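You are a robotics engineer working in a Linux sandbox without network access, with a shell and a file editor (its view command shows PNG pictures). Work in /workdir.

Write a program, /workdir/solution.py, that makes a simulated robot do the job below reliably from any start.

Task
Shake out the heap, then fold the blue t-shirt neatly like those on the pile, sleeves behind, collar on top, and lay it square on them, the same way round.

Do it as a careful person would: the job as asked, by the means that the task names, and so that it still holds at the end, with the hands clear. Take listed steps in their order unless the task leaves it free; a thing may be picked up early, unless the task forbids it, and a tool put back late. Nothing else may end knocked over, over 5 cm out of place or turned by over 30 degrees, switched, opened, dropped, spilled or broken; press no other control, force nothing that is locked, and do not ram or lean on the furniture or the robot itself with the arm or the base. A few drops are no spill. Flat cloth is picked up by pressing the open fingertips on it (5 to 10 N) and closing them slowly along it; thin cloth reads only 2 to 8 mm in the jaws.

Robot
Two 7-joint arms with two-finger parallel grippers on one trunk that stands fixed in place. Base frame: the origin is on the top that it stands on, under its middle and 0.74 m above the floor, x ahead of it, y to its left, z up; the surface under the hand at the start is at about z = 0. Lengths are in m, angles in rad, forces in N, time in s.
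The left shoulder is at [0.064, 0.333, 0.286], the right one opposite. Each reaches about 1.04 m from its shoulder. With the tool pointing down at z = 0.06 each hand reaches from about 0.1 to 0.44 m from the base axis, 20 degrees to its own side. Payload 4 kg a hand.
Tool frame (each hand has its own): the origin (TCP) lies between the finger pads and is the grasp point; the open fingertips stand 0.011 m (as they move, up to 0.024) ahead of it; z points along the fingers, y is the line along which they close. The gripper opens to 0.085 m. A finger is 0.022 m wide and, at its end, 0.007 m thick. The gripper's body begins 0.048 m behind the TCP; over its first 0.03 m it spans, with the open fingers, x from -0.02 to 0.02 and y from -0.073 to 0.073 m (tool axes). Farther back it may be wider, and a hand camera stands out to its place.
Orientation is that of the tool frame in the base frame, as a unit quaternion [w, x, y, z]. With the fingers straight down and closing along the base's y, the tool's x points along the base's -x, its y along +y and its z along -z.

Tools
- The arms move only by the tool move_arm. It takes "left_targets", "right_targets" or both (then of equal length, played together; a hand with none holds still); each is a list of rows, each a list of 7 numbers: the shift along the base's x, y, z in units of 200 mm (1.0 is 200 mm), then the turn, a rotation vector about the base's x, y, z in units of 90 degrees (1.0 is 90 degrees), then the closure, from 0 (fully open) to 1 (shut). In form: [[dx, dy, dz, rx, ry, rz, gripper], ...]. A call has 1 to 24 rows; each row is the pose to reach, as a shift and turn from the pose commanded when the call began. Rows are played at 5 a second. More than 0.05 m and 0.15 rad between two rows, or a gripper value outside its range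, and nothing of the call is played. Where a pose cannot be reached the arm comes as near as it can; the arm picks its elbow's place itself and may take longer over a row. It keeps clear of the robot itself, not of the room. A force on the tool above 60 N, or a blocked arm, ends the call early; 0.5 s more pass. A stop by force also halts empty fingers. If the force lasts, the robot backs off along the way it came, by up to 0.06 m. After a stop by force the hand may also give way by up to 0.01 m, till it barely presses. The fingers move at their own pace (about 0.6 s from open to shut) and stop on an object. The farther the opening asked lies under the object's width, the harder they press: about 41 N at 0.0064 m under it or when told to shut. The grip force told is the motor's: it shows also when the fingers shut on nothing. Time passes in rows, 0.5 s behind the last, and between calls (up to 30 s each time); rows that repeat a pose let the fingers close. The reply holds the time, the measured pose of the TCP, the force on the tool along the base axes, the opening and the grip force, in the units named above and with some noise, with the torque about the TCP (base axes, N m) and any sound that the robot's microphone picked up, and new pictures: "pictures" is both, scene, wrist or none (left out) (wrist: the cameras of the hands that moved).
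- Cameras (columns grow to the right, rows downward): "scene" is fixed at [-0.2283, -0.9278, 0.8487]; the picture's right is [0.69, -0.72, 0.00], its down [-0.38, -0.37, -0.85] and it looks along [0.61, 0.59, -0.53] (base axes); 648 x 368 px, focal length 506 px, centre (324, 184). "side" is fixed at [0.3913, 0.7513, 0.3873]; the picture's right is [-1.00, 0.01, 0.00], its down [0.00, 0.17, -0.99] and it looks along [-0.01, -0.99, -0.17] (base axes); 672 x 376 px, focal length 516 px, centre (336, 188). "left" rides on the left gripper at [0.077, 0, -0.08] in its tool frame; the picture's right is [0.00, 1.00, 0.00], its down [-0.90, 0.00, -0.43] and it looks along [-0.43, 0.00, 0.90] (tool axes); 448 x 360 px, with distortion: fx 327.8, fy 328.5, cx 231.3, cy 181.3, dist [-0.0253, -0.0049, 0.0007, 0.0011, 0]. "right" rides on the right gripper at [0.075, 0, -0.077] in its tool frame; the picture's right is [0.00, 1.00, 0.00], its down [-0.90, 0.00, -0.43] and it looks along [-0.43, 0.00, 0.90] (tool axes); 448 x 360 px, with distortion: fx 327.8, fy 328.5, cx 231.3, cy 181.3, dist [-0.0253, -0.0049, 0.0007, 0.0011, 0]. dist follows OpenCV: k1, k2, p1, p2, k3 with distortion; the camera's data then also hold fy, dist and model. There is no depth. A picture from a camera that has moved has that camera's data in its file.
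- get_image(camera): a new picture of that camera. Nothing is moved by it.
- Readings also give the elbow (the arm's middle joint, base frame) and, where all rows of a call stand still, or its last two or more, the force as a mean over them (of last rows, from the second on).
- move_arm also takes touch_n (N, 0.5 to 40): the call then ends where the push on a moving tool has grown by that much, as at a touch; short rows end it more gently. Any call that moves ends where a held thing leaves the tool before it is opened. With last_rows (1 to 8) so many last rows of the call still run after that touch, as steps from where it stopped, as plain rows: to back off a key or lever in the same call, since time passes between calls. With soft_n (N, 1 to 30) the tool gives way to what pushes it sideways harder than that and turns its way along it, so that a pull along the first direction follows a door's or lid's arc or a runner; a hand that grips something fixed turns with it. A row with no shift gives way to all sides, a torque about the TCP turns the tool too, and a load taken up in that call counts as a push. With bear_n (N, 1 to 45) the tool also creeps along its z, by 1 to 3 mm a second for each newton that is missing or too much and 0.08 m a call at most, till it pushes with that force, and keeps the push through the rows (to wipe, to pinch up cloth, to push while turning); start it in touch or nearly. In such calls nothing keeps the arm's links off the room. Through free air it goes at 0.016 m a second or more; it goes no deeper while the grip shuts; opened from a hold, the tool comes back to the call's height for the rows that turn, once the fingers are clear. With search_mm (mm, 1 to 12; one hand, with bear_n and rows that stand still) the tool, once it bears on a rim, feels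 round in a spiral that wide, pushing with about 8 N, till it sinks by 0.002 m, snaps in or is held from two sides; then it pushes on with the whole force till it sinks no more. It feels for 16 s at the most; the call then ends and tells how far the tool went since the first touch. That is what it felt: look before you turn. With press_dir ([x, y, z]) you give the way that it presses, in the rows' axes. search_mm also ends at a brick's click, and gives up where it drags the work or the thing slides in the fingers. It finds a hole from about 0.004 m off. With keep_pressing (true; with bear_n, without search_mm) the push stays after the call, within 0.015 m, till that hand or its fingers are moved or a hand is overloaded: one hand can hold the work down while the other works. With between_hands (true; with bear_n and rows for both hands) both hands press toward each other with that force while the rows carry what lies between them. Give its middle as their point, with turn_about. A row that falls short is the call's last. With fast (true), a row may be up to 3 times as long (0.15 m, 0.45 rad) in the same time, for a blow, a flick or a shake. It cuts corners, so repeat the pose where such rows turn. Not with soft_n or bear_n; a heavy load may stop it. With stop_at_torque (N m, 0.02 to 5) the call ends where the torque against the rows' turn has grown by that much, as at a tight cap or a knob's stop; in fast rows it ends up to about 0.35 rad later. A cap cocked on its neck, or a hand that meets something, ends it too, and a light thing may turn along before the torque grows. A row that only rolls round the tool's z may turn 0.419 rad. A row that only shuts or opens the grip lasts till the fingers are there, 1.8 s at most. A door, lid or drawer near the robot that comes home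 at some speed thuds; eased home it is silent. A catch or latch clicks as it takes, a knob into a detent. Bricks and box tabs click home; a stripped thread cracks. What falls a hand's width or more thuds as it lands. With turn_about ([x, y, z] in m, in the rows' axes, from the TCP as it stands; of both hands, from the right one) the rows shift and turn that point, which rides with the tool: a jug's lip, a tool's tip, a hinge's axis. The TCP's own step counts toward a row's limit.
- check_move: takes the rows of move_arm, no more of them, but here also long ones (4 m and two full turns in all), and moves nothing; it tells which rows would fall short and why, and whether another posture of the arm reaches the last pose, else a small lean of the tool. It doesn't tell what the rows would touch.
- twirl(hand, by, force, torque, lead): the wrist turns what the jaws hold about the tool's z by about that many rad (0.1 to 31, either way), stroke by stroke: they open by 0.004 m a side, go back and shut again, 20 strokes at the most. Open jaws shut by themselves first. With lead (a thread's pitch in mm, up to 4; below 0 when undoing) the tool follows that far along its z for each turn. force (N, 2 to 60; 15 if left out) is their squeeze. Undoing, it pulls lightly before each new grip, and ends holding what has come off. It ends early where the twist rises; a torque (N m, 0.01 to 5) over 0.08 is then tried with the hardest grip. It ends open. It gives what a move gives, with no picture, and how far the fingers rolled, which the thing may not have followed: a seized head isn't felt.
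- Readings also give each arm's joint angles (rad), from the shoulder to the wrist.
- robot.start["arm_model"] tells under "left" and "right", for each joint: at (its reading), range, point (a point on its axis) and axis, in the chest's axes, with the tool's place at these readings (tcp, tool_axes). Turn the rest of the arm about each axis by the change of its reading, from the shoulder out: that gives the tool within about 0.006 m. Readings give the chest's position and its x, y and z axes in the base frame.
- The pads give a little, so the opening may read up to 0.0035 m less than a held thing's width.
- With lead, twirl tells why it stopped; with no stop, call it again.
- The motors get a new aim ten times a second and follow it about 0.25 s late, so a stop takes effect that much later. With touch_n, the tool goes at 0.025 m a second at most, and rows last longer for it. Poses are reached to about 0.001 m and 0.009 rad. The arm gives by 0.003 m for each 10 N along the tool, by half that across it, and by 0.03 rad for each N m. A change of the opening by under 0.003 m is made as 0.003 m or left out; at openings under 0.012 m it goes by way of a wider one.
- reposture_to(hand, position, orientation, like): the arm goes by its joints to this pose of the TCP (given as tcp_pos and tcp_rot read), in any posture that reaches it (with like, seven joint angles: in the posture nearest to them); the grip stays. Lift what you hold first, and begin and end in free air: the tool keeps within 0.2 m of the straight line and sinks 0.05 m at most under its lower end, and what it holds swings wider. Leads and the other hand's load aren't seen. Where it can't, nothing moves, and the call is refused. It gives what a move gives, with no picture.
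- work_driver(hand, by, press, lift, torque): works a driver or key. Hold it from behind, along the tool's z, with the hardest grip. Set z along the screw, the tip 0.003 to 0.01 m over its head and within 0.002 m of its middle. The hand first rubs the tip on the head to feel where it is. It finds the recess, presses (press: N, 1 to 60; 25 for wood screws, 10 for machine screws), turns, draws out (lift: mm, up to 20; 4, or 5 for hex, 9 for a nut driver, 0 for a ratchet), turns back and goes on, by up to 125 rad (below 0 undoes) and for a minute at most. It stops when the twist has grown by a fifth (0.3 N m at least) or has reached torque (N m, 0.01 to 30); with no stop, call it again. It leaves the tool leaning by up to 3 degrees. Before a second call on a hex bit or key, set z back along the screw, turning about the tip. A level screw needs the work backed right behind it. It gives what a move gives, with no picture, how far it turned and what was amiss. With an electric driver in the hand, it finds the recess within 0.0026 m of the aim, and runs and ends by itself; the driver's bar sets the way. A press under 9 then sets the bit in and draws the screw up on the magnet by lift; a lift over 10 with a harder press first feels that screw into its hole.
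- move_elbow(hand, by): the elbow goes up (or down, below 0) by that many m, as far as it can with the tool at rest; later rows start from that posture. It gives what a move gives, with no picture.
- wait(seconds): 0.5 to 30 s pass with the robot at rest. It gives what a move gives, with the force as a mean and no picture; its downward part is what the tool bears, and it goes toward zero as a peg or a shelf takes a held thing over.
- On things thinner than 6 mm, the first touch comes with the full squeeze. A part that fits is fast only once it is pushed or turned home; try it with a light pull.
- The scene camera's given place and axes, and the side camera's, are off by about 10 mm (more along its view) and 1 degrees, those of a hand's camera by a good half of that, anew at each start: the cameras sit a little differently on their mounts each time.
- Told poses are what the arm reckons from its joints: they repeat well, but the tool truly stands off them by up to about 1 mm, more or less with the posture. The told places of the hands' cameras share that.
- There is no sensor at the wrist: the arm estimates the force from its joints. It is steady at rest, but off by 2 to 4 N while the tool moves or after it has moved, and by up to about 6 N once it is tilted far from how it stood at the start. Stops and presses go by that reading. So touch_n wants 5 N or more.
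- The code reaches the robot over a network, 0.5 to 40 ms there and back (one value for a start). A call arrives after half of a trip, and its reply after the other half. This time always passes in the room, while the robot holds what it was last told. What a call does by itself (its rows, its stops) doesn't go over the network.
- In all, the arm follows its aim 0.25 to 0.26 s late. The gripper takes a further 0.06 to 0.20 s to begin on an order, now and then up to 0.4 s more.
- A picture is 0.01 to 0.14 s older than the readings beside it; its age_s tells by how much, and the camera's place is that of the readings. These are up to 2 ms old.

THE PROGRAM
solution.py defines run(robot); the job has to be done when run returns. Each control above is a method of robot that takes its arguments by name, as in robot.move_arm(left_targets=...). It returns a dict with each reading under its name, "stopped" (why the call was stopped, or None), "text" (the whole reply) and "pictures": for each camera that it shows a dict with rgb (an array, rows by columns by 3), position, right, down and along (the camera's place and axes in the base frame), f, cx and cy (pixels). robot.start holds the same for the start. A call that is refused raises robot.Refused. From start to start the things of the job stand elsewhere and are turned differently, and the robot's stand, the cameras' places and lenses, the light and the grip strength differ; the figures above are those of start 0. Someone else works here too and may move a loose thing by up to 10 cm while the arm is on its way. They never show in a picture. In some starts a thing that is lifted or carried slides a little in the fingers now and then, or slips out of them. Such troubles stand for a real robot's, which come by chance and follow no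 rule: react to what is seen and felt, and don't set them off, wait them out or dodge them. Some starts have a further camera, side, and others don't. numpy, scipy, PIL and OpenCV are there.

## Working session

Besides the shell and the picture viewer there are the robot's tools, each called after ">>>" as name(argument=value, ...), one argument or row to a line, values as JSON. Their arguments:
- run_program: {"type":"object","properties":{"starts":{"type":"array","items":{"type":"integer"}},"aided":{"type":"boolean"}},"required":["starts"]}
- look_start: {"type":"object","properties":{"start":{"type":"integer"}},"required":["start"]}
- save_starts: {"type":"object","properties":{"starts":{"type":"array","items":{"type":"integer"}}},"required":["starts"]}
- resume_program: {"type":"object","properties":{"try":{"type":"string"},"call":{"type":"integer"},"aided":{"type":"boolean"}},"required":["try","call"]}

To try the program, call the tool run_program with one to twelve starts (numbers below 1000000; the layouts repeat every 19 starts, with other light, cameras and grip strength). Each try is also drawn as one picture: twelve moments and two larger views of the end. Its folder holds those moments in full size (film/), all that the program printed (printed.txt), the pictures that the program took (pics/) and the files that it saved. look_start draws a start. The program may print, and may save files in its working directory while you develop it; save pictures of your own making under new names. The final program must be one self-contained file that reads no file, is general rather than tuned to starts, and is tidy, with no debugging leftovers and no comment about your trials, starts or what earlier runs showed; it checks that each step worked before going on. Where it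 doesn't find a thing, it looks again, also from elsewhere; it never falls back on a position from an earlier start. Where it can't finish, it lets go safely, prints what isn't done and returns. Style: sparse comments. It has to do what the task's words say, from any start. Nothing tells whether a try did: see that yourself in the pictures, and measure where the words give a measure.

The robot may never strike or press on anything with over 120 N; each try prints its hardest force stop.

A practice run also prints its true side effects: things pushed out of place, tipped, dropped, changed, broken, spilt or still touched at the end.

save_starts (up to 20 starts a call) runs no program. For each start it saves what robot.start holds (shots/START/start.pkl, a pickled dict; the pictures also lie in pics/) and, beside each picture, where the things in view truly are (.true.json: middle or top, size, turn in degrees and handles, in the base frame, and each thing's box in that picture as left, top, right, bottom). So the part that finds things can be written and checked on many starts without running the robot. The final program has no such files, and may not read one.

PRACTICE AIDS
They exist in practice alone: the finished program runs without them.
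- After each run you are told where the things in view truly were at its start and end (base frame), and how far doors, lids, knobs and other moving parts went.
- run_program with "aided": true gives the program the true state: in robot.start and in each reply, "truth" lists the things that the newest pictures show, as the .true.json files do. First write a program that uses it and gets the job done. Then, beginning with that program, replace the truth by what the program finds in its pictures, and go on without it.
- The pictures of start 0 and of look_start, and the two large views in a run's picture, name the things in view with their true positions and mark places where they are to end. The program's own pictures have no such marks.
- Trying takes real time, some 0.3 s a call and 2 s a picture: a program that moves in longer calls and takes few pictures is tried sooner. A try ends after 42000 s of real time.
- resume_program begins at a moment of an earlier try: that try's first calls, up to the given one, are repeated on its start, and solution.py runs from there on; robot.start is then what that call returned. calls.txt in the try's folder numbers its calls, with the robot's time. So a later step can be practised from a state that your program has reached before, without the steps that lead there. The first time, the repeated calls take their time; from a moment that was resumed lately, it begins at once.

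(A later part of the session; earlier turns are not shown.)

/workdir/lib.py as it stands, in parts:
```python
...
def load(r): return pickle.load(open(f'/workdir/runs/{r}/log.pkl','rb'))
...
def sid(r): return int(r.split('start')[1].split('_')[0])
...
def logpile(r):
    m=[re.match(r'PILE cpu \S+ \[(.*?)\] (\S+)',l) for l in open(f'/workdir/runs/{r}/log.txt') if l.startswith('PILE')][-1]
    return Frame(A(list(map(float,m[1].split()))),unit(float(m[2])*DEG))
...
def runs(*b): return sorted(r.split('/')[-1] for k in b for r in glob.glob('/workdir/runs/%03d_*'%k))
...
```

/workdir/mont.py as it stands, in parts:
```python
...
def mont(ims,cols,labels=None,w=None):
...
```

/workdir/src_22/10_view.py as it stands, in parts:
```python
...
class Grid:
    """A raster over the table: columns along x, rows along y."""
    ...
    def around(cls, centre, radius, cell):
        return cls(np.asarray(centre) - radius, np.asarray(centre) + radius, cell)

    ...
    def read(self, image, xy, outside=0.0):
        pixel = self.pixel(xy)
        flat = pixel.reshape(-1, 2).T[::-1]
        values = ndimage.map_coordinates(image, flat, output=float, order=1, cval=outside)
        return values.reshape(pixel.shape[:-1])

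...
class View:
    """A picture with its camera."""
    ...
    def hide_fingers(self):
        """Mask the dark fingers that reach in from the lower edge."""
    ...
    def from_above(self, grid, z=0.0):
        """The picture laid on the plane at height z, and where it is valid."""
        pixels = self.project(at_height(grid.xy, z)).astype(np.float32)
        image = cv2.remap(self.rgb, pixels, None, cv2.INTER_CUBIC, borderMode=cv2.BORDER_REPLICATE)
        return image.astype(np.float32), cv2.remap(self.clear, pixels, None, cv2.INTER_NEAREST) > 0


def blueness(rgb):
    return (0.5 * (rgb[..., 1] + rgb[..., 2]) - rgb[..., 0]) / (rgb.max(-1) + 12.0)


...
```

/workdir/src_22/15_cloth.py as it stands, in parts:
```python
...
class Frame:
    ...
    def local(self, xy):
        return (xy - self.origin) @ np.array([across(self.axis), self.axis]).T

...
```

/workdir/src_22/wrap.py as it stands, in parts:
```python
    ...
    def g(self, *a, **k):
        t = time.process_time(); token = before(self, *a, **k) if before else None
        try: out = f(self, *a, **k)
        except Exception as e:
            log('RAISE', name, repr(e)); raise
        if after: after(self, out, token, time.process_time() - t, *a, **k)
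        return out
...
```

```bash
cd /workdir; cat src/50_job.py
```

```text
# ---------------------------------------------------------------- the job

class Job:
    def __init__(self, robot):
        self.start, self.body = robot.start, Body(robot)
        self.planner, self.eye = self.body.planner, Eye(self.body)
        self.work = self.planner.posts[:2, :2].mean(0) + [0.26, 0]
        self.pile, self.top, self.shirt, self.shape = None, 0.0, None, None
        self.places, self.place, self.posture, self.clutter = [], None, None, []
        self.let_go, self.rounds = self.work, 16
        self.undone = 'the shirt is not shaken out, folded or stacked'

    # ---- the table

    def find_wall(self):
        views = [self.eye.view(self.start['pictures'][hand], hand) for hand in HANDS]
        fixed = [View(picture) for name, picture in self.start['pictures'].items() if name not in HANDS]
        bases = self.planner.posts[:2, :2]
        self.planner.wall = find_wall(views, bases) or find_wall(views + fixed, bases)
        if self.planner.wall is None:
            raise GiveUp("the table's far edge is not to be seen")
        self.planner.choose_rests(self.work)
        return views, fixed

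    def survey(self, views, fixed=()):
        """Look over the table till it shows both the pile and the loose shirt."""
        grid, (normal, offset) = Grid((-0.45, -0.85), (0.85, 0.65), 0.004), self.planner.wall
        near = disc(self.work, 0.33)
        views = views + self.eye.look(near[(near @ normal < offset) & (near[:, 0] > 0.1)])
        table = (grid.xy @ normal < offset) & (length(grid.xy - self.planner.arms['right'].base) < 0.85)
        hints = sum(Shape([view], grid, 0.03).mask for view in fixed) + np.exp(-length(grid.xy - self.work) / 0.2)
        for _ in range(12):
            shape = Shape(views, grid, 0.03, newest=True)
            shape.mask &= table
            self.pile = self.pile or self.fit_pile(shape, 0.55)
            wanted = ~shrunk(~shape.keep(sum(shape.patches(shape.mask, 0.001)) > 0).mask, 25) * 2 + hints
            if self.pile:
                patches = shape.patches(shape.without(self.footprint(0.03)).mask, 0.006)
                if patches:
                    self.shirt = grid.xy[patches[0]].mean(0)
                    return self.note_clutter(shape)
            wanted = wanted * (table & ~shape.seen)
            target = grid.xy.reshape(-1, 2)[cv2.GaussianBlur(wanted, (0, 0), 15).argmax()]
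            views += self.eye.look(disc(target, 0.14), most=1)
            table &= (length(grid.xy - target) > 0.07) | Shape(views[-1:], grid, 0.02).seen
        raise GiveUp('the loose shirt is not to be seen' if self.pile else 'the pile is not to be seen')

    def note_clutter(self, shape):
        """Dark things that stand near the work are kept clear of."""
        for patch in shape.patches(shrunk(shape.dark & ~shape.mask, 2), 0.003):
            points = shape.grid.xy[patch]
            points = points[self.room(points) > 0.03]
            if len(points) > 0.6 * patch.sum() and length(points.mean(0) - self.pile.origin) > 0.25:
                post = [*points.mean(0), 0.08, 0.09]
                self.planner.posts = np.vstack([self.planner.posts, post])
                self.clutter.append(post)

    def footprint(self, margin):
        return self.pile.at(*((PILE_HALF + margin) * [[1, 1], [1, -1], [-1, -1], [-1, 1]]).T)

    def room(self, xy):
        """Distance to what is in the way; the table is trusted only between the things that stand on it."""
        normal, offset = self.planner.wall
        posts = np.vstack([self.planner.posts[:4], *self.clutter])
        known, beside = np.vstack([posts[:3, :2], self.pile.origin]), across(normal)
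        return np.min([offset - xy @ normal, (length(xy[..., None, :] - posts[:, :2]) - posts[:, 2]).min(-1),
                       length(np.maximum(np.abs(self.pile.local(xy)) - PILE_HALF, 0)) - 0.012,
                       xy @ normal - (known @ normal).min() + 0.04, xy @ beside - (known @ beside).min() + 0.08,
                       (known @ beside).max() + 0.08 - xy @ beside], 0)

    # ---- the pile

    @staticmethod
    def fit_pile(shape, least):
        """The pile's frame, if its outline shows with the print below the middle."""
        fits = [(*shape.fit(PILE_OUTLINE, around=logo), logo) for logo in shape.prints()]
        frame, share, logo = max(fits, key=lambda fit: fit[1], default=(None, 0, None))
        if share < least:
            return None
        quarters = np.round(wrap(bearing(frame.origin - logo) - bearing(frame.axis)) / (np.pi / 2))
        return shape.fit(PILE_OUTLINE, frame.moved(0, 0, quarters * np.pi / 2))[0] if quarters else frame

    def measure_pile(self):
        for attempt in range(3):
            centre, first = self.pile.origin, not self.top
            count = 3 if first else 1 + (attempt > 0)
            views = self.eye.look(disc(centre, 0.12), (0.24, 0.32 + 0.05 * attempt), count, count, apart=0.14 * first)
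            height = self.eye.learn(views, centre, 0.036, 0.03) if first else self.top - 0.005
            shape = height and Shape(views, Grid.around(centre, 0.25, 0.002), height - 0.006)
            self.pile = shape and self.fit_pile(shape, 0.85)
            if self.pile:
                if first:
                    away = views[0].position[2] - height
                    self.top = self.eye.adjust(away * shape.oversize(PILE_OUTLINE, self.pile)) + 0.005
                return
            self.survey(views)
        raise GiveUp('the pile cannot be measured')

    def choose_places(self):
        """How the hands can lay the shirt on the pile, and where they can fold it, best first."""
        def lay_cost(posture):
            tracks = stack_tracks(self.pile, self.pile, self.top, *posture)
            lay = self.planner.plan([poses[LAY] for poses in tracks], HANDS[::-1], tries=2)
            return lay.cost + lay.strain + ((posture[0] - 10 * DEG) / 0.4) ** 2 + (posture[1] / 0.25) ** 2

        postures = itertools.product(np.array([10, -15, -40]) * DEG, np.array([10, 20, 30]) * DEG)
        cost, posture = min((lay_cost(posture), posture) for posture in postures)
        self.posture = posture if cost < 30 else None
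        self.places, centres = [], self.centres(0.03, 0.14)[:70]
        for turn in np.arange(24) * 15 * DEG:
            best = min([60] + [cost + 8 for cost, _ in self.places]), None
            for centre in centres:
                place = Frame(centre, unit(turn)).moved(0, -BODY_LENGTH / 2)
                best = min(best, (self.place_cost(place, best[0]), place), key=lambda option: option[0])
            if best[1]:
                self.places.append(best)
        if not self.places:
            raise GiveUp('there is no place to fold the shirt from which the hands reach the pile')
        self.places.sort(key=lambda option: option[0])

    def stacking(self, frame):
        """The tracks that take the strip to the pile, and their hands: both, if both reach it."""
        if self.posture:
            return stack_tracks(frame, self.pile, self.top, *self.posture), HANDS[::-1]
        hand = self.nearest_hand()
        return [lone_track(frame, self.pile, self.top, self.planner.arms[hand].base)], (hand,)

    def nearest_hand(self):
        return min(HANDS, key=lambda hand: length(self.planner.arms[hand].base - self.pile.origin))

    def centres(self, step, clear):
        centres = Grid.around(self.work, 0.36, step).xy.reshape(-1, 2)
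        centres = centres[self.room(centres) > clear]
        return centres[length(centres - self.work).argsort()]

    def place_cost(self, place, limit):
        sleeves = np.maximum(np.abs(OPEN_AREA[:, 0]) - BODY_HALF, 0) / 2
        room = (self.room(place.at(*OPEN_AREA.T)) + sleeves).min()
        cost = (max(0.03 - room, 0) / 0.012) ** 2 if room > 0 else np.inf
        steps = [(lambda: self.stacking(place), [1, 4, 5, 6, 9, 12]),
                 (lambda: (hem_tracks(place, place), None), [7, 10, 13, 14]),
                 (lambda: (side_tracks(place, -1), None), [1, 5, 9]), (lambda: (side_tracks(place, 1), None), [1, 5, 9])]
        for step, frames in steps:
            if cost < limit:
                tracks, hands = step()
                cost += self.planner.sketch([poses[frames] for poses in tracks], hands)[0][0]
        return cost

    def rough(self, tracks):
        mix = blend([1, 5, 7, 9.5, 10, 10.5, 12], len(tracks[0]))
        return self.planner.sketch([mix @ poses for poses in tracks])[0][0]

    # ---- the shirt

    def see_shirt(self, centre, radius, z=0.005, least=1):
        """Look at the loose shirt till all of it has been seen."""
        heights = (0.28, 0.34) if radius < 0.15 else (0.36, 0.44)
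        views = self.eye.look(disc(centre, radius), heights, 2, least)
        if least > 1 and radius > 0.15:
            self.eye.learn(views, centre, 0.009, 0.006)
        for _ in range(4):
            grid = Grid.around(centre, 0.4, 0.002)
            shape = Shape(views, grid, z)
            seen = shape.seen | grid.fill(self.footprint(0.03))
            patches = shape.patches(shape.without(self.footprint(0.012)).mask, 0.006)
            if patches:
                self.shape, self.shirt = shape.keep(patches[0]), grid.xy[patches[0]].mean(0)
                unseen = grid.xy[~shrunk(~shape.mask, 2) & ~seen]
                if len(unseen) < 10:
                    return shape
                views += self.eye.look(np.vstack([unseen[::5], self.shirt]), most=1)
            else:
                self.survey([])
                centre, views = self.shirt, self.eye.look(disc(self.shirt, 0.2), most=2)
        raise Mishap('the shirt is not to be seen whole')

    def has_moved(self):
        """Whether the hands' cameras show bare table where the shirt was last seen."""
        inner = shrunk(self.shape.mask, 7)
        shapes = [Shape([self.eye.snap(hand)], self.shape.grid, 0.005) for hand in HANDS]
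        bare = np.any([shrunk(shape.seen & ~shape.mask, 5) for shape in shapes], 0)
        return (inner & bare).sum() * self.shape.grid.cell ** 2 > 0.0008

    def best_plan(self, options, hands=None):
        """Plan the first of some pairs of tracks that the arms can follow; tell its number too."""
        plans = []
        for tracks in options:
            plans.append(self.planner.plan(tracks, hands))
            if plans[-1].strain < TOLERABLE:
                break
        k = int(np.argmin([plan.strain for plan in plans]))
        if plans[k].strain > 5 * TOLERABLE:
            raise Blocked('the hands cannot follow the way that the cloth must go')
        return plans[k], k

    def take(self, plan):
        self.body.travel(plan.part(0))
        if self.has_moved():
            raise Again('the shirt has been moved')
        try:
            self.body.pinch(plan)
            trouble = None if all(map(self.body.holds, plan.hands)) else 'a pinch caught no cloth'
        except Blocked as reason:
            trouble = reason
        if trouble:
            self.body.release({hand: (raised(self.body.pose[hand], 0, PINCH), pose) for hand, pose in plan.part(0).items()})
            raise Again(trouble)

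    def carry(self, plan, frames, **options):
        self.body.move(plan.part(frames), **options)
        if not all(map(self.body.holds, plan.hands)):
            raise Mishap('the cloth slipped from a hand')

    def lay(self, plan, frames=LAY):
        self.body.move(plan.part(frames))
        self.body.release(plan.part([-2, -1]))
        self.let_go = plan.paths[:, -1, :2].mean(0)

    def shake(self, plan):
        self.carry(plan, [DIP, TOP, DIP, TOP, TOP], fast=True)

    def hang(self, pinches, span, drop):
        """Take the cloth at two places, stretch it between the hands, shake it out and lay it down."""
        options, centres, area = [], self.centres(0.04, 0.13), hung_area(span, drop)
        for turn in np.arange(18) * 20 * DEG:
            places = [Frame(centre, unit(turn)).moved(0, -drop / 2) for centre in centres]
            rooms = np.array([self.room(place.at(*area.T)).min() for place in places])
            options += [(self.rough(hang_tracks(pinches, places[k], span, drop)) + (max(0.035 - rooms[k], 0) / 0.012) ** 2, places[k])
                        for k in np.argsort(0.1 * length(centres - self.work) - rooms)[:5]]
        options = [(cost + min(later + self.rough(hem_tracks(place, final)) for later, final in self.places[:5]), place)
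                   for cost, place in sorted(options, key=lambda option: option[0])[:12]]
        places = [place for _, place in sorted(options, key=lambda option: option[0])[:6]]
        places += [place.moved(0, -0.012) for place in places]
        plan, k = self.best_plan(hang_tracks(pinches, place, span, drop) for place in places)
        self.take(plan)
        self.shirt = places[k].at(0, drop / 2)
        self.carry(plan, slice(RISE.start, TOP))
        stretching = span > length(pinches[0, :2] - pinches[1, :2]) + 0.03
        if self.body.play(plan.part(TOP), **({'touch_n': 8} if stretching else {})):
            taut = length(self.body.pose['left'][:2] - self.body.pose['right'][:2])
            longer = max(drop, 0.34) if taut < 0.33 else drop
            plan = self.planner.amend(plan, hang_tracks(pinches, places[k].moved(0, drop - longer), taut - 0.015, longer))
            self.carry(plan, TOP)
        self.shake(plan)
        self.lay(plan)

    def hang_by_hem(self, hem):
        """Take the hem's corners, shake the shirt and lay it where it is to be folded."""
        places = sorted(self.places[:8], key=lambda option: option[0] + self.rough(hem_tracks(hem, option[1])))
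        plan, k = self.best_plan(hem_tracks(hem, place) for _, place in places[:3])
        self.take(plan)
        self.place = places[k][1]
        self.shirt = self.place.at(0, BODY_LENGTH / 2)
        self.planner.choose_rests(self.shirt)
        self.carry(plan, RISE)
        self.shake(plan)
        self.lay(plan)

    def hang_loose(self, shape, by_sleeves):
        """Hang the cloth by its sleeves or its two ends, or if it lies flat by the side that was lowest last time."""
        points, logos = shape.points, shape.prints()
        ends = sleeve_ends(points, logos[0]) if logos and by_sleeves else None
        flat = ends is None and len(points) * shape.grid.cell ** 2 > 0.042
        edge = edge_ends(points, self.let_go) if flat else None
        if edge is None:
            pinches = end_pinches(shape, farthest_ends(points) if ends is None else ends)
            self.hang(pinches, max(length(pinches[0, :2] - pinches[1, :2]), SLEEVE_SPAN), SLEEVE_LINE)
        else:
            pinches = end_pinches(shape, edge)
            chord = pinches[0, :2] - pinches[1, :2]
            depth = np.abs((points - pinches[0, :2]) @ across(direction(chord))).max()
            self.hang(pinches, length(chord) + 0.004, min(depth + 0.1, 0.34))

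    def spread(self):
        """Shake the shirt out till it lies open with its print up; tell its frame."""
        radius, by_hem, loose = 0.12, 0, 0
        while self.rounds:
            self.rounds -= 1
            try:
                shape = self.see_shirt(self.shirt, radius, least=2)
                radius = 0.21
                (frame, whole), (hem, straight) = shape.fit(OPEN_OUTLINE), shape.fit(HEM_OUTLINE)
                if whole > 0.75 and shape.print_centre(frame.at(0, 0.265), 0.05) is None:
                    sleeves = shape.points[np.abs(frame.local(shape.points)[:, 1] - SLEEVE_LINE) < 0.03]
                    self.hang(end_pinches(shape, farthest_ends(sleeves), flip=True), SLEEVE_SPAN, SLEEVE_LINE)
                    by_hem = 0
                elif whole > 0.75 and by_hem and (shape.ends(frame, -0.1, 0.1)[0] < 0.03 or by_hem > 1):
                    return frame
                elif straight > 0.78 and (whole > 0.75 or by_hem < 2):
                    self.hang_by_hem(hem)
                    by_hem += 1
                else:
                    self.hang_loose(shape, by_sleeves=loose % 3 < 2)
                    by_hem, loose = 0, loose + 1
            except Again as reason:
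                print(f'Looking again: {reason}.')
            except (Mishap, Blocked) as reason:
                self.recover(reason)
        raise GiveUp('the shirt does not come to lie open')

    def follow(self, frame, outline, least):
        """Find the shirt's frame again after a fold."""
        shape = self.see_shirt(frame.at(0, BODY_LENGTH / 2), 0.2, z=0.008)
        frame, share = shape.fit(outline, frame)
        if share < least:
            frame, share = shape.fit(outline)
        if share < least:
            raise Mishap('the shirt has lost its shape')
        return frame

    def fold_side(self, frame, side):
        """Fold one side behind, sleeve and all; tell the shirt's frame after that."""
        line = FOLDS[side]['line']
        for _ in range(4):
            hem = self.shape.ends(frame, side * line - 0.02, side * line + 0.02)[0]
            try:
                plan, _ = self.best_plan([side_tracks(frame, side, hem, wider=0 if self.posture else 0.004)])
                self.take(plan)
                self.carry(plan, slice(3, 6))
                self.lay(plan, slice(6, -2))
            except Again as reason:
                print(f'Looking again: {reason}.')
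            frame = self.follow(frame, LEFT_OUTLINE, 0.7) if side < 0 else self.find_strip(frame)
            edge = self.shape.sides(frame, np.linspace(0.06, 0.33, 19))[side < 0]
            if edge.max() < line + 0.035:
                return frame
        raise Mishap('a side does not stay folded behind')

    def find_strip(self, frame):
        """The frame of the shirt with both sides folded: on its print, along its edges."""
        shape = self.see_shirt(frame.at(0, BODY_LENGTH / 2), 0.2, z=0.01)
        logo = shape.print_centre(self.shirt, 0.2)
        if logo is None:
            raise Mishap('the print is no longer on top')
        frame = Frame(logo, frame.axis).moved(0, -0.267)
        rows = np.linspace(0.06, 0.32, 14)
        for _ in range(2):
            left, right = shape.sides(frame, rows)
            slope = np.polyfit(rows, np.clip(left, 0, 0.1) - np.clip(right, 0, 0.1), 1)[0] / 2
            frame = frame.moved(0, 0.267, slope).moved(0, -0.267)
        return frame.moved(0, shape.ends(frame, -0.02, 0.02)[1] - COLLAR[0][1])

    def stack(self, frame):
        """Halve the strip and lay it on the pile."""
        self.measure_pile()
        for _ in range(3):
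            left, right = self.shape.sides(frame, np.linspace(0.15, 0.32, 10))
            middle = frame.moved(np.median(left - right) / 2, 0)
            try:
                tracks, hands = self.stacking(middle)
                plan, _ = self.best_plan([tracks], hands)
                plan = self.planner.tuck(plan) if self.posture else plan
                self.take(plan)
                break
            except Again as reason:
                print(f'Looking again: {reason}.')
                frame = self.find_strip(frame)
        else:
            raise Blocked('the strip cannot be taken up')
        self.carry(plan, slice(3, 5))
        self.carry(plan, slice(5, RISE.stop))
        self.lay(plan)

    def faults(self):
        """What is amiss with the shirt on the pile."""
        views = self.eye.look(disc(self.pile.origin, 0.13), (0.3, 0.38), 2, 2)
        shape = Shape(views, Grid.around(self.pile.origin, 0.3, 0.002), self.top + 0.02)
        patches = shape.patches(shape.mask, 0.01)
        if not patches:
            raise GiveUp('the pile is not to be seen')
        self.shape = shape.keep(patches[0])
        local = self.pile.local(shape.points)
        low, high = np.percentile(local, [0.1, 99.9], axis=0)
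        found = {'it is larger than those below': (high - low - PILE_SIZE).max() > 0.021,
                 'it reaches over their edges': (np.maximum(high, -low) - PILE_SIZE / 2).max() > 0.021,
                 'it is not square': len(local) * shape.grid.cell ** 2 < 0.845 * np.prod(high - low),
                 'its print is out of place': shape.print_centre(self.pile.at(0, -0.012), 0.02) is None}
        return [fault for fault, present in found.items() if present]

    def take_back(self):
        """Lift the shirt off the pile by its collar and lay it on the table."""
        pinch = make_poses(self.pile.at(0, 0.05), self.top + 0.004, bearing(across(self.pile.axis)), opening=PINCH)
        held = raised(pinch, np.array([0.15, 0.37]), 0)
        plan, _ = self.best_plan([[track(pinch, held, held[-1])[:-2]]], (self.nearest_hand(),))
        for _ in range(3):
            try:
                self.take(plan)
                break
            except Again:
                plan.paths[:, 1:3, 2] -= 0.002
        else:
            raise GiveUp('the shirt cannot be taken off the pile again')
        self.undone = 'the shirt is not folded or stacked'
        self.body.play(plan.part([3, 4]))
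        self.put_down()

    def recover(self, reason):
        """Free the hands for a new start; where the arms were blocked, another place is preferred from now on."""
        print(f'Starting anew: {reason}.')
        if isinstance(reason, Blocked):
            self.places = sorted(((cost + 15 * (place is self.place), place) for cost, place in self.places),
                                 key=lambda option: option[0])
        self.place = None
        self.put_down()

    def put_down(self):
        """Lay what a hand still holds on the open table, and bring both hands up."""
        body = self.body
        for hand in HANDS:
            if hand in body.pinching and not body.holds(hand):
                body.play({hand: raised(body.pose[hand], 0.002, PINCH)})
        holders = tuple(hand for hand in HANDS if body.holds(hand))
        if holders and min(body.pose[hand][2] for hand in holders) > 0.15:
            try:
                self.lay_loose(holders)
            except Blocked:
                body.play({hand: raised(body.pose[hand], 0.15 - body.pose[hand][2]) for hand in holders}, touch_n=10)
        ends = {hand: (raised(pose, 0.002, PINCH), raised(pose, max(0.13 - pose[2], 0.04), PINCH))
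                for hand, pose in body.pose.items() if hand in body.pinching or pose[2] < 0.13}
        if ends:
            body.release(ends)

    def lay_loose(self, holders):
        """Draw hanging cloth out along the table, so that it lies long and loose."""
        body = self.body
        grips = np.array([body.pose[hand] for hand in holders])
        grips[:, :3] -= grips[:, :3].mean(0)
        ways = [at_height(place.at(0, np.array(way)), np.array([0.42, 0.3, 0.02]))
                for way in ([0.34, 0.25, 0.03], [0.04, 0.13, 0.35], [0.27, 0.22, 0.1]) for _, place in self.places[:2]]
        plan, k = self.best_plan((grips[:, None] + np.pad(way, ((0, 0), (0, 4))) for way in ways), holders)
        body.play({hand: raised(body.pose[hand], max(0.4 - body.pose[hand][2], 0)) for hand in holders})
        body.travel(plan.part(0))
        self.shirt = ways[k][::2, :2].mean(0)
        body.move(plan.part([1, 2]))

    def do(self):
        self.survey(*self.find_wall())
        self.measure_pile()
        self.choose_places()
        for left in range(3, -1, -1):
            try:
                frame = self.spread()
                self.undone = 'the shirt is not folded or stacked'
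                frame = self.fold_side(self.fold_side(frame, -1), 1)
                self.undone = 'the shirt is not stacked'
                self.stack(frame)
                self.undone = 'the shirt on the pile has not been checked'
                faults = self.faults()
                self.undone = faults and 'the shirt lies on the pile, but ' + ' and '.join(faults)
                if not faults or left < 2 or self.rounds < 5:
                    return
                print(f'Folding it anew: {self.undone}.')
                self.take_back()
            except (Mishap, Blocked) as reason:
                self.recover(reason)
        raise GiveUp('the folds do not hold')


def run(robot):
    job = Job(robot)
    try:
        job.do()
    except (GiveUp, Mishap, Blocked, robot.Refused) as reason:
        print(f'Stopped: {reason}.')
        if job.planner.wall:
            with contextlib.suppress(Blocked, robot.Refused):
                job.put_down()
    print(f'Not done: {job.undone}.' if job.undone else 'The shirt lies folded on the pile.')
```

```bash
cd /workdir; cat src/dev.py src/wrap.py ed.py mk.sh dry.sh lib.py v22.py; cat fake.py
```

```text
import os, time, pickle
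SID = int(os.environ.get('SID') or os.getcwd().split('start')[-1].split('_')[0])
np.set_printoptions(precision=3, suppress=True, linewidth=250)
def log(*a): print(*a, file=open('log.txt', 'a'))
class Spy:
    def __init__(s, robot):
        s.robot, s.start, s.Refused, s.t, s.shots, s.last, s.n, s.name = robot, robot.start, robot.Refused, 0, [], robot.start, 0, ''
        s.planner = Planner(robot.start); s.calls = []
    def __getattr__(s, name):
        def call(**kw):
            t = time.time()
            try: r = getattr(s.robot, name)(**kw)
            except s.Refused as e:
                log('REFUSED', name, e); raise
            s.n += 1
            if name == 'get_image':
                s.shots.append(dict(cam=kw['camera'], name=s.name, pic=r['pictures'][kw['camera']], truth=r.get('truth'), read=s.last, n=s.n))
                pickle.dump(s.shots, open('log.pkl', 'wb')); return r
            if name == 'check_move':
                log('check', r['text']); return r
            s.last = {k: v for k, v in r.items() if k != 'pictures'}
            s.calls.append((name, kw, s.last)); pickle.dump(s.calls, open('calls.pkl', 'wb'))
            rows = len(kw.get('left_targets') or kw.get('right_targets') or [])
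            out = []
            for h in HANDS:
                if h + '_targets' in kw or kw.get('hand') == h:
                    out.append('| %s %s F%s w%.4f q%s' % (h[0], np.array(r[h + '_tcp_pos']), np.round(r[h + '_contact_force']).astype(int), r[h + '_grip_width'], np.round(r[h + '_joint angles'], 1)))
            log('#%d t=%.1f %s r%d %.1fs/%.0f' % (s.n, r['time_s'], name[:9], rows, r['time_s'] - s.t, time.time() - t), *[k for k in kw if k in ('fast', 'touch_n')], *out, r['stopped'] or '',
                *[l for l in r['text'].split('\n') if not l.startswith(('left_', 'right_', 'chest', 'time', 'left joints allow', 'right joints allow'))])
            s.t = r['time_s']; return r
        return call
_run = run
DEV = dict(spy=None, action='heap', counts={}, extra=True)
def _wrap(cls, name, before=None, after=None):
    f = getattr(cls, name)
    def g(self, *a, **k):
        t = time.process_time(); token = before(self, *a, **k) if before else None
        try: out = f(self, *a, **k)
        except Exception as e:
            log('RAISE', name, repr(e)); raise
        if after: after(self, out, token, time.process_time() - t, *a, **k)
        return out
    setattr(cls, name, g)
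def _name(n):
    old = DEV['spy'].name; DEV['spy'].name = n; return old
def _action(n):
    DEV['counts'][n] = DEV['counts'].get(n, 0) + 1
    DEV['action'] = n + ('' if DEV['counts'][n] == 1 else '_%d' % DEV['counts'][n]); log('ACTION', DEV['action'])
def _fixed(tag=''):
    spy = DEV['spy']; old = _name(DEV['action'] + tag)
    for cam in ('scene', 'side'):
        if DEV['extra'] and cam in spy.start['pictures']: spy.get_image(camera=cam)
    _name(old)
def _fr(f): return 'None' if f is None else '%s %.1f' % (f.origin, bearing(f.axis) / DEG)
def _truth():
    for t in (DEV['spy'].shots[-1]['truth'] if DEV['spy'].shots else None) or []:
        if t['name'] == 'blue t-shirt': log('LOOK', DEV['spy'].name, t['own_corners'], t['neck'], t['lies_open'], t['top_z'], t['corners'])
_wrap(Job, 'survey', lambda s, *a: _name('survey'), lambda s, o, tok, t, *a: (_name(tok), log('SURVEY cpu %.1f' % t, _fr(s.pile), s.shirt, s.planner.wall, s.clutter)))
_wrap(Job, 'measure_pile', lambda s: _name('pile2' if s.top else 'pile'), lambda s, o, tok, t: (_name(tok or 'heap'), log('PILE cpu %.1f' % t, _fr(s.pile), s.top, s.eye.mount)))
_wrap(Job, 'choose_places', None, lambda s, o, tok, t: log('PLACES cpu %.1f' % t, np.array(s.posture or 0) / DEG, [('%.1f' % c, _fr(p)) for c, p in s.places[:4]]))
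_wrap(Job, 'has_moved', lambda s: _name('chk'), lambda s, o, tok, t: (_name(tok), log('MOVED', o)))
_wrap(Job, 'see_shirt', None, lambda s, o, tok, t, *a, **k: (log('SEEN cpu %.1f' % t, s.shirt, 'area %.4f' % (s.shape.mask.sum() * 4e-6), s.eye.mount), _truth()))
_wrap(Job, 'hang', lambda s, p, span, drop: (_action('s1'), log('HANG', p[:, :2].ravel(), span, drop)))
_wrap(Job, 'hang_by_hem', lambda s, *a, **k: _action('s2'))
_wrap(Job, 'fold_side', lambda s, f, side: (_action('side%d' % (side > 0)), log('FRAME', _fr(f))))
_wrap(Job, 'stack', lambda s, f: (_action('end'), log('FRAME', _fr(f))))
_wrap(Job, 'put_down', lambda s: (_fixed('trouble'), _action('down')))
_wrap(Job, 'faults', None, lambda s, o, tok, t: (log('FAULTS', o), _truth(), _fixed()))
_wrap(Job, 'best_plan', None, lambda s, o, tok, t, *a: log('PLAN cpu %.1f' % t, o[1], o[0].hands, 'strain %.1f cost %.1f' % (o[0].strain, o[0].cost)))
_wrap(Body, 'release', lambda s, e: _fixed('held') if DEV['action'].startswith('end') else None, lambda s, o, tok, t, e: _name(DEV['action']))
_wrap(Job, 'carry', None, lambda s, o, tok, t, plan, frames, **k: _fixed('up') if DEV['action'].startswith('end') and getattr(frames, 'stop', 0) == RISE.stop else None)
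_wrap(Shape, 'fit', None, lambda s, o, tok, t, outline, near=None, around=None: log('FIT', [k for k, v in globals().items() if v is outline][0], _fr(o[0]), '%.2f' % o[1]))
_wrap(Job, 'take_back', lambda s: _action('back'))
def run(robot):
    import traceback
    DEV['spy'] = Spy(robot)
    try: _run(DEV['spy'])
    except Exception: log(traceback.format_exc()); print(traceback.format_exc())

def _leans(p):
    o = np.sign(dot(unit(p.paths[:, 1, 3]), p.paths[:, 1, :2] - p.paths[::-1, 1, :2]))[:, None]
    return np.round((o * p.paths[..., 4])[:, [1, 4, 7, 9, 12]] / DEG).astype(int).tolist()
_wrap(Planner, 'tuck', None, lambda s, o, tok, t, p: log('TUCK', _leans(p), '->', _leans(o), 'strain %.1f -> %.1f' % (p.strain, o.strain)))
def sub(f,a,b,cnt=1):
    s=open(f).read(); assert a in s,(f,a); open(f,'w').write(s.replace(a,b) if cnt==0 else s.replace(a,b,cnt))
def between(f,a,b,new):
    s=open(f).read(); i=s.index(a); j=s.index(b,i) if b else len(s); open(f,'w').write(s[:i]+new+s[j:])
H,V,C,R,E,T,J=('src/%s.py'%n for n in('00_head','10_view','15_cloth','20_arms','30_eye','40_tracks','50_job'))
cat src/[0-5]*.py src/dev.py src/wrap.py "$@" > solution.py
sh mk.sh $X; export OMP_NUM_THREADS=1 OPENBLAS_NUM_THREADS=1
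(python3 fake.py 0 1 2 3 4 5 6 7 8 9 > /tmp/a.txt 2>&1 &  python3 fake.py 10 11 12 13 14 15 16 17 18 > /tmp/b.txt 2>&1; wait); cat /tmp/a.txt /tmp/b.txt | grep -v 'it is larger' | cut -c1-200
import os,sys,pickle,glob,re,time
exec(''.join(open(f).read() for f in sorted(glob.glob('/workdir/src/[0-5]*.py'))))
from mont import mont
A=np.array; np.set_printoptions(precision=3,suppress=True,linewidth=220)
def load(r): return pickle.load(open(f'/workdir/runs/{r}/log.pkl','rb'))
def calls(r): return pickle.load(open(f'/workdir/runs/{r}/calls.pkl','rb'))
def sid(r): return int(r.split('start')[1].split('_')[0])
def start(r): return pickle.load(open(f'/workdir/shots/{sid(r)%19}/start.pkl','rb'))
def mount(r):
    if r[:3] in('014','015') and os.path.exists('/workdir/mounts2.pkl'): return pickle.load(open('/workdir/mounts2.pkl','rb')).get(r,np.zeros(6))
    if '016'<=r[:3]<='021': return mount('015'+r[3:])
    if r.startswith('012'): return pickle.load(open('/workdir/mounts.pkl','rb'))[r]
    m=[l for l in open(f'/workdir/runs/{r}/log.txt') if l.startswith(('SEEN','PILE'))]
    return np.append(A(list(map(float,re.findall(r'\[([^\[\]]*)\]',m[-1])[-1].split()))) if m else np.zeros(6),0)[:6]
def views(r,name,L=None): return [View(l['pic']).correct(mount(r)).hide_fingers() for l in L or load(r) if l['name']==name and l['cam']=='right']
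def shirt(L,name): return [t for l in L if l['name']==name for t in l['truth'] or [] if t['name']=='blue t-shirt'][0]
def logpile(r):
    m=[re.match(r'PILE cpu \S+ \[(.*?)\] (\S+)',l) for l in open(f'/workdir/runs/{r}/log.txt') if l.startswith('PILE')][-1]
    return Frame(A(list(map(float,m[1].split()))),unit(float(m[2])*DEG))
def pile(L,r=None):
    if not any(l['truth'] for l in L): return logpile(r)
    p=max([t for l in L for t in l['truth'] or [] if t['name']=='folded blue t-shirt'][:4],key=lambda t:t['centre'][2]); return Frame(A(p['centre'][:2]),unit((p['yaw']+90)*DEG))
def runs(*b): return sorted(r.split('/')[-1] for k in b for r in glob.glob('/workdir/runs/%03d_*'%k))
WALLS=pickle.load(open('/workdir/walls.pkl','rb'))
if SID in (609, 612):
    _faults = Job.faults
    def _once(self):
        out = _faults(self)
        if not DEV.get('forced'):
            DEV['forced'] = True
            return out + ['forced']
        return out
    Job.faults = _once
import sys,os,pickle,glob,json,time,numpy as np
from scipy.spatial.transform import Rotation as Rot
from kin import Arm
class Refused(Exception): pass
class Fake:
    Refused=Refused
    def __init__(s,sid):
        s.start=pickle.load(open(f'/workdir/shots/{sid%19}/start.pkl','rb')); s.t=0
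        s.wall=pickle.load(open('/workdir/walls.pkl','rb'))[sid%19]
        s.start['truth']=[t for f in glob.glob(f'/workdir/shots/{sid%19}/pics/*.true.json') for j in [json.load(open(f))] for t in (j if isinstance(j,list) else j['things'])]
        s.arm={h:Arm(s.start,h) for h in('left','right')}
        s.q={h:np.array(s.start[h+'_joint angles']) for h in s.arm}
        s.cmd={h:s.arm[h].fk(s.q[h])[:2] for h in s.arm}; s.n=0; s.msg={}
    def ik(s,h,P,R,it=3):
        a=s.arm[h];q=s.q[h]
        for _ in range(it):
            p,r,pts,ax=a.fk(q)
            J=np.vstack([np.cross(ax,p-pts).T,ax.T]); e=np.r_[P-p,Rot.from_matrix(R@r.T).as_rotvec()]
            q=q+J.T@np.linalg.solve(J@J.T+1e-3*np.eye(6),e)
        s.q[h]=q
    def reply(s):
        r=dict(stopped=None,text='',time_s=s.t,pictures={})
        for h in s.arm:
            p,R,P,A=s.arm[h].fk(s.q[h]);x,y,z,w=Rot.from_matrix(R).as_quat()
            r.update({h+'_tcp_pos':np.round(p,4).tolist(),h+'_tcp_rot':[w,x,y,z],h+'_contact_force':[0,0,0],h+'_grip_width':.005,h+'_joint angles':s.q[h].round(2).tolist(),h+'_elbow':P[3]})
        return r
    def move_arm(s,left_targets=None,right_targets=None,fast=False,**kw):
        T={h:np.array(t) for h,t in(('left',left_targets),('right',right_targets)) if t}
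        n=len(next(iter(T.values()))); assert n<=24; s.n+=1
        base=dict(s.cmd)
        for i in range(n):
            for h,t in T.items():
                P=base[h][0]+t[i,:3]*.2; R=Rot.from_rotvec(t[i,3:6]*np.pi/2).as_matrix()@base[h][1]
                k=3 if fast else 1
                assert np.linalg.norm(P-s.cmd[h][0])<=.05*k+1e-6,('step',s.n,i)
                assert np.linalg.norm(Rot.from_matrix(R@s.cmd[h][1].T).as_rotvec())<=.15*k+1e-6,('turn',s.n,i)
                s.cmd[h]=P,R; s.ik(h,P,R)
                a=s.arm[h]; over=np.maximum(s.q[h]-a.hi,a.lo-s.q[h])
                if over.max()>0: key=h[0]+'j%d'%(over.argmax()+1); s.msg[key]=max(s.msg.get(key,(0,)),(round(float(over.max()),2),s.n))
                d=s.wall[1]-a.fk(s.q[h])[2][3,:2]@s.wall[0]
                if d<.11: key=h[0]+'wall'; s.msg[key]=min(s.msg.get(key,(1,)),(round(float(d),3),s.n))
            S=[s.spheres(h) for h in s.arm]; RD=s.g['RADII']; G=(np.linalg.norm(S[0][:,None]-S[1],axis=-1)-RD-RD[:,None])[:9,:9].min()
            s.msg['gap']=min(s.msg.get('gap',(1,)),(round(float(G),3),s.n))
        s.t+=n*.2+.5
        return s.reply()
    def spheres(s,h):
        p,R,P,Ax=s.arm[h].fk(s.q[h]); sh=np.array([*P[0,:2],P[1,2]]); el,wr=P[3],P[5]
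        return np.vstack([[el+k*(sh-el) for k in(.55,.25)],[el+k*(wr-el) for k in(0,.33,.66,1)],p+s.g['HAND_SPHERES'][:,:3]@R.T])
    def move_elbow(s,hand,by):
        a=s.arm[hand]; s.n+=1; s.t+=1.5
        for _ in range(40):
            p,r,pts,ax=a.fk(s.q[hand]); J=np.vstack([np.cross(ax,p-pts).T,ax.T]); nv=np.linalg.svd(J)[2][-1]
            g=(np.cross(ax,pts[3]-pts)[:3,2]@nv[:3]); s.q[hand]=s.q[hand]+nv*np.clip(g*5,-.05,.05); s.ik(hand,*s.cmd[hand],1)
        return s.reply()
    def reposture_to(s,hand,position,orientation,like):
        s.q[hand]=np.array(like,float); w,x,y,z=orientation; R=Rot.from_quat([x,y,z,w]).as_matrix()
        s.ik(hand,np.array(position),R,30); s.cmd[hand]=np.array(position),R; s.t+=2; s.n+=1; s.msg['rep']=s.msg.get('rep',0)+1
        return s.reply()
    def setup(s,g):
        s.g=g; F=g['Frame']; T=s.start['truth']; u=g['unit']
        s.tex=pickle.load(open('/workdir/tex.pkl','rb'))
        m=s.tex['s2'][1]; m[:,:100]=False; m[:470,:148]=False
        p=max([t for t in T if t['name']=='folded blue t-shirt'] or [dict(centre=[-.14,-.38,.03],yaw=-90)],key=lambda t:t['centre'][2]); s.pile=F(np.array(p['centre'][:2]),u((p['yaw']+90)*np.pi/180))
        t=[t for t in T if t['name']=='blue t-shirt'][0]; C=np.array(t['own_corners'])[:,:2]; ax=g['direction'](np.array(t['neck'][:2])-C[:2].mean(0))
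        s.state=('heap',F(np.array(t['centre'][:2]),ax))
        s.mount={}
        for h in s.arm:
            pic=s.start['pictures'][h]; p,R=s.cmd[h]; s.mount[h]=(R.T@(np.array(pic['position'])-p),np.array([pic[k] for k in('right','down','along')])@R)
        J=g['Job']
        def after(name,f):
            old=getattr(J,name)
            def new(job,*a,**k):
                f(job,*a,**k); return old(job,*a,**k)
            setattr(J,name,new)
        def laid(job,plan):
            mid=plan.paths[:,:,:2].mean(0); ax=g['direction'](mid[12]-mid[9])
            s.state=('s1',F(mid[12],ax).moved(0,-.27)) if g['DEV']['action'].startswith('s1') else ('s2',F(mid[12],-ax).moved(0,-.047))
        after('shake',laid)
        def carried(job,plan,frames,**k):
            a=g['DEV']['action']
            if a.startswith('side'): s.state=(a[:5],s.state[1])
            if a.startswith('end'): s.state=('end',s.pile)
        after('carry',carried)
    def get_image(s,camera):
        import cv2
        s.n+=1; pic=dict(s.start['pictures'][camera]); g=s.g
        if camera in s.arm:
            p,R=s.cmd[camera]; o,A=s.mount[camera]; pic['position']=p+R@o; pic['right'],pic['down'],pic['along']=A@R.T
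            v=g['View'](pic); rays=v.rays(np.indices((360,448))[::-1].transpose(1,2,0))
            hit=lambda z:(v.position+rays*((z-v.position[2])/np.minimum(rays[...,2:],-1e-3)))[...,:2]
            d=hit(0)@s.wall[0]-s.wall[1]
            im=np.where((np.abs(d)<.003)[...,None],60,np.where((d>0)[...,None],150,np.array([125,116,95]))).astype('u1')
            for name,F in sorted([('pile',s.pile),s.state],key=lambda e:s.tex[e[0]][2]):
                t,m,z=s.tex[name]; q=((F.local(hit(z))+(.3,.2))*1000).astype('f4')
                im=np.where(cv2.remap(m.astype('u1'),q,None,cv2.INTER_NEAREST)[...,None]>0,cv2.remap(t,q,None,cv2.INTER_LINEAR),im)
            pic['rgb']=im
        return dict(pictures={camera:pic})
    def wait(s,seconds): s.t+=seconds; return s.reply()
if __name__=='__main__':
    src=open('/workdir/solution.py').read()
    for sid in map(int,sys.argv[1:]):
        d=f'/tmp/dry/{sid}'; os.makedirs(d,exist_ok=True); os.chdir(d); open('log.txt','w')
        os.environ['SID']=str(sid); g={'__name__':'__main__'}; exec(compile(src,'/workdir/solution.py','exec'),g); f=Fake(sid); f.setup(g); t=time.time()
        try: g['run'](f)
        except Exception as e:
            import traceback; print(traceback.format_exc()[-600:])
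        print(sid,sid%19,'sim %.0f s cpu %.0f'%(f.t,time.time()-t),f.msg,[l.split('strain')[1].split()[0] for l in open('log.txt') if l.startswith('PLAN')],flush=True)
```

```bash
cd /workdir; cat t51.py mont.py; ls runs | tail -30; ls runs/022_start612 runs/022_start612/pics | head -30; ls shots | wc -l; df -h /workdir | tail -1
```

```text
exec(open('lib.py').read())
for r in runs(12,13,14,15,22):
    try: L=load(r); P=logpile(r)
    except Exception as e: print(r,'-'); continue
    S=[l for l in L if l['cam']=='right' and l['name']=='pile'][:3]
    out=[]
    for l in S:
        v=View(l['pic']).hide_fingers(); g=Grid.around(P.origin,.25,.002); im,ok=v.from_above(g,.03)
        loc=np.abs(P.local(g.xy)); ins=ok&(loc<[.06,.07]).all(-1); ring=ok&((loc>[.1,.11]).any(-1))&((loc<[.13,.14]).all(-1))
        b=blueness(cv2.GaussianBlur(im,(0,0),.6))
        out.append('%s %.2f(%.2f) | %s %.2f(%.2f)'%(np.median(im[ins],0).astype(int),np.median(b[ins]),np.percentile(b[ins],25),np.median(im[ring],0).astype(int),np.median(b[ring]),np.percentile(b[ring],97)))
    print(r,sid(r)%19,out[0] if out else '')
import cv2,numpy as np,sys
def mont(ims,cols,labels=None,w=None):
    h=max(i.shape[0] for i in ims); W=max(i.shape[1] for i in ims)
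    rows=(len(ims)+cols-1)//cols
    o=np.zeros((rows*h,cols*W,3),np.uint8)
    for k,i in enumerate(ims):
        r,c=divmod(k,cols)
        if i.ndim==2: i=cv2.cvtColor(i,cv2.COLOR_GRAY2BGR)
        o[r*h:r*h+i.shape[0],c*W:c*W+i.shape[1]]=i
        if labels: cv2.putText(o,str(labels[k]),(c*W+4,r*h+16),0,0.55,(0,0,255),2)
    if w: o=cv2.resize(o,(w,int(o.shape[0]*w/o.shape[1])),interpolation=cv2.INTER_AREA)
    return o
if __name__=='__main__':
    import os
    out=sys.argv[1]; cols=int(sys.argv[2]); fs=sys.argv[3:]
    cv2.imwrite(out,mont([cv2.imread(f) for f in fs],cols,[os.path.basename(f)[:-4] for f in fs]))
015_start589
015_start590
015_start592
015_start593
015_start596
015_start597
015_start598
015_start601
015_start604
015_start605
015_start606
015_start607
016_start596
017_start596
018_start589
019_start589
020_start596
021_start589
022_start608
022_start609
022_start610
022_start611
022_start612
022_start614
022_start615
022_start617
022_start620
022_start623
022_start626
022_start633
runs/022_start612:
calls.pkl
calls.txt
film
film.png
log.pkl
log.txt
pics
printed.txt
solution.py

runs/022_start612/pics:
000_left.json
000_left.png
000_right.json
000_right.png
000_scene.json
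000_scene.png
000_side.json
000_side.png
004_right.json
004_right.png
007_right.json
007_right.png
009_right.json
009_right.png
012_right.json
012_right.png
014_right.json
014_right.png
28
/dev/vda        252G  5.4G   76G   7% /
```

```bash
cd /workdir; cat > t60.py <<'EOF'
exec(open('lib.py').read())
def table_colour(rgb):
    rgb = cv2.GaussianBlur(rgb, (0, 0), 2)[::3, ::3].reshape(-1, 3).astype(float)
    level = rgb.max(-1)
    rgb = rgb[(level > 0.5 * np.percentile(level, 75)) & (level < 252)]
    blue = blueness(rgb)
    low, high = np.percentile(blue, [10, 40])
    return np.median(rgb[(blue >= low) & (blue <= high)], axis=0)
ims=[];labs=[]
for r in runs(12,13,14,15,22):
    try: L=load(r); P=logpile(r)
    except Exception as e: print(r,'-'); continue
    st={c:cv2.imread(f'runs/{r}/pics/000_{c}.png') for c in('left','right','scene')}
    st={c:v[...,::-1].copy() for c,v in st.items()}
    t=table_colour(st['right']); G=np.array([1.06,1,.88])*t[1]/t
    l=[l for l in L if l['cam']=='right' and l['name']=='pile'][0]
    v=View(l['pic']).hide_fingers(); g=Grid.around(P.origin,.25,.002); im,ok=v.from_above(g,.03)
    loc=np.abs(P.local(g.xy)); ins=ok&(loc<[.06,.07]).all(-1); ring=ok&((loc>[.1,.11]).any(-1))&((loc<[.13,.14]).all(-1))
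    b0=blueness(cv2.GaussianBlur(im,(0,0),.6)); b=blueness(cv2.GaussianBlur(im*G,(0,0),.6))
    print(r,'%2d'%(sid(r)%19),t,G,'raw %.2f %.2f  bal %.2f(%.2f) %.2f(%.2f)'%(np.median(b0[ins]),np.median(b0[ring]),np.median(b[ins]),np.percentile(b[ins],25),np.median(b[ring]),np.percentile(b[ring],97)))
    if r[:3] in('022','015'):
        ims.append(cv2.resize(np.hstack([st['right'],np.clip(st['right']*G,0,255).astype('u1')])[...,::-1],None,fx=.45,fy=.45)); labs.append(r[9:])
cv2.imwrite('v/a.png',mont(ims,4,labs))
EOF
python3 t60.py
```

```text
012_start195 -
012_start198 -
012_start200 -
012_start202 -
012_start205 -
012_start208 -
012_start210 -
012_start216 -
012_start251 -
012_start456 -
012_start475 -
012_start494 -
013_start201 11 [130. 123. 108.] [1.003 1.    1.002] raw 0.28 -0.09  bal 0.28(0.28) -0.10(-0.08)
013_start206 16 [147. 139. 116.] [1.002 1.    1.054] raw 0.27 -0.12  bal 0.28(0.27) -0.10(-0.08)
013_start207 -
013_start224 15 [169. 158. 133.] [0.991 1.    1.045] raw 0.27 -0.12  bal 0.28(0.28) -0.10(-0.08)
013_start227 18 [161. 151. 129.] [0.994 1.    1.03 ] raw 0.27 -0.12  bal 0.28(0.27) -0.10(-0.09)
013_start229 -
013_start231  3 [140. 124. 104.] [0.939 1.    1.049] raw 0.23 -0.16  bal 0.28(0.27) -0.10(-0.08)
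013_start235  7 [176. 165. 144.] [0.994 1.    1.008] raw 0.27 -0.11  bal 0.28(0.27) -0.10(-0.09)
013_start238 10 [135. 126. 105.] [0.989 1.    1.056] raw 0.26 -0.13  bal 0.27(0.27) -0.10(-0.08)
013_start240 -
013_start270  4 [175.  165.5 141. ] [1.002 1.    1.033] raw 0.27 -0.11  bal 0.28(0.27) -0.10(-0.08)
013_start513  0 [141. 128. 107.] [0.962 1.    1.053] raw 0.24 -0.15  bal 0.28(0.27) -0.10(-0.08)
014_start570  0 [173. 164. 142.] [1.005 1.    1.016] raw 0.28 -0.10  bal 0.28(0.27) -0.10(-0.09)
014_start571  1 [176. 165. 143.] [0.994 1.    1.015] raw 0.26 -0.12  bal 0.27(0.27) -0.11(-0.09)
014_start572  2 [144. 136. 119.] [1.001 1.    1.006] raw 0.28 -0.10  bal 0.28(0.27) -0.09(0.10)
014_start573  3 [151. 137. 111.] [0.962 1.    1.086] raw 0.24 -0.16  bal 0.28(0.27) -0.09(-0.08)
014_start574  4 [163. 149. 124.] [0.969 1.    1.057] raw 0.25 -0.14  bal 0.28(0.27) -0.10(-0.08)
014_start577  7 [155. 144. 126.] [0.985 1.    1.006] raw 0.27 -0.11  bal 0.28(0.27) -0.10(-0.09)
014_start579  9 [144. 131. 106.] [0.964 1.    1.088] raw 0.24 -0.15  bal 0.28(0.27) -0.09(-0.07)
014_start582 12 [142. 134. 113.] [1.    1.    1.044] raw 0.28 -0.11  bal 0.29(0.28) -0.09(-0.08)
014_start585 15 [137. 141. 126.] [1.091 1.    0.985] raw 0.33 -0.02  bal 0.28(0.27) -0.10(-0.08)
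014_start586 16 [127. 122. 105.] [1.018 1.    1.022] raw 0.29 -0.10  bal 0.28(0.28) -0.10(-0.08)
014_start587 17 [162. 149. 124.] [0.975 1.    1.057] raw 0.24 -0.15  bal 0.27(0.26) -0.11(-0.09)
014_start588 18 [128. 129. 116.] [1.068 1.    0.979] raw 0.32 -0.03  bal 0.28(0.27) -0.10(-0.09)
015_start589  0 [164. 155. 133.] [1.002 1.    1.026] raw 0.28 -0.11  bal 0.28(0.27) -0.10(-0.08)
015_start590  1 [139. 128. 105.] [0.976 1.    1.073] raw 0.25 -0.15  bal 0.28(0.27) -0.10(-0.09)
015_start592  3 [153. 147. 129.] [1.018 1.    1.003] raw 0.29 -0.09  bal 0.28(0.27) -0.10(-0.09)
015_start593  4 [151. 139. 116.] [0.976 1.    1.054] raw 0.26 -0.14  bal 0.28(0.27) -0.10(-0.08)
015_start596  7 [173. 168. 150.] [1.029 1.    0.986] raw 0.30 -0.07  bal 0.28(0.28) -0.10(-0.09)
015_start597  8 [161. 156. 138.] [1.027 1.    0.995] raw 0.30 -0.08  bal 0.28(0.28) -0.10(-0.09)
015_start598  9 [174. 152. 126.] [0.926 1.    1.062] raw 0.21 -0.18  bal 0.27(0.27) -0.10(-0.09)
015_start601 12 [121. 118. 102.] [1.034 1.    1.018] raw 0.30 -0.08  bal 0.28(0.27) -0.10(-0.08)
015_start604 15 [143. 137. 118.] [1.016 1.    1.022] raw 0.29 -0.10  bal 0.28(0.27) -0.10(-0.08)
015_start605 16 [161. 161. 144.] [1.06  1.    0.984] raw 0.32 -0.05  bal 0.28(0.27) -0.10(-0.09)
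015_start606 17 [157. 150. 136.] [1.013 1.    0.971] raw 0.29 -0.08  bal 0.28(0.27) -0.10(-0.09)
015_start607 18 [144. 129. 108.] [0.95  1.    1.051] raw 0.24 -0.16  bal 0.28(0.27) -0.10(-0.08)
022_start608  0 [147. 139. 121.] [1.002 1.    1.011] raw 0.27 -0.11  bal 0.27(0.27) -0.10(-0.09)
022_start609  1 [167. 159. 136.] [1.009 1.    1.029] raw 0.27 -0.11  bal 0.28(0.27) -0.11(-0.09)
022_start610  2 [155. 143. 123.] [0.978 1.    1.023] raw 0.26 -0.12  bal 0.28(0.27) -0.10(-0.08)
022_start611  3 [118. 116. 101.] [1.042 1.    1.011] raw 0.30 -0.07  bal 0.28(0.28) -0.10(-0.08)
022_start612  4 [122. 145. 132.] [1.26  1.    0.967] raw 0.41 0.12  bal 0.30(0.29) -0.09(-0.08)
022_start614  6 [136. 132. 115.] [1.029 1.    1.01 ] raw 0.30 -0.07  bal 0.29(0.28) -0.09(-0.08)
022_start615  7 [150. 150. 133.] [1.06  1.    0.992] raw 0.32 -0.05  bal 0.28(0.27) -0.10(-0.09)
022_start617  9 [198. 184. 164.] [0.985 1.    0.987] raw 0.27 -0.11  bal 0.27(0.27) -0.10(-0.09)
022_start620 12 [150. 145. 124.] [1.025 1.    1.029] raw 0.30 -0.09  bal 0.29(0.28) -0.10(-0.08)
022_start623 15 [168. 154. 130.] [0.972 1.    1.042] raw 0.25 -0.14  bal 0.28(0.27) -0.10(-0.08)
022_start626 18 [155. 145. 125.] [0.992 1.    1.021] raw 0.27 -0.11  bal 0.28(0.27) -0.10(-0.08)
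022_start633  6 [180. 164. 132.] [0.966 1.    1.093] raw 0.22 -0.17  bal 0.27(0.26) -0.11(-0.10)
```

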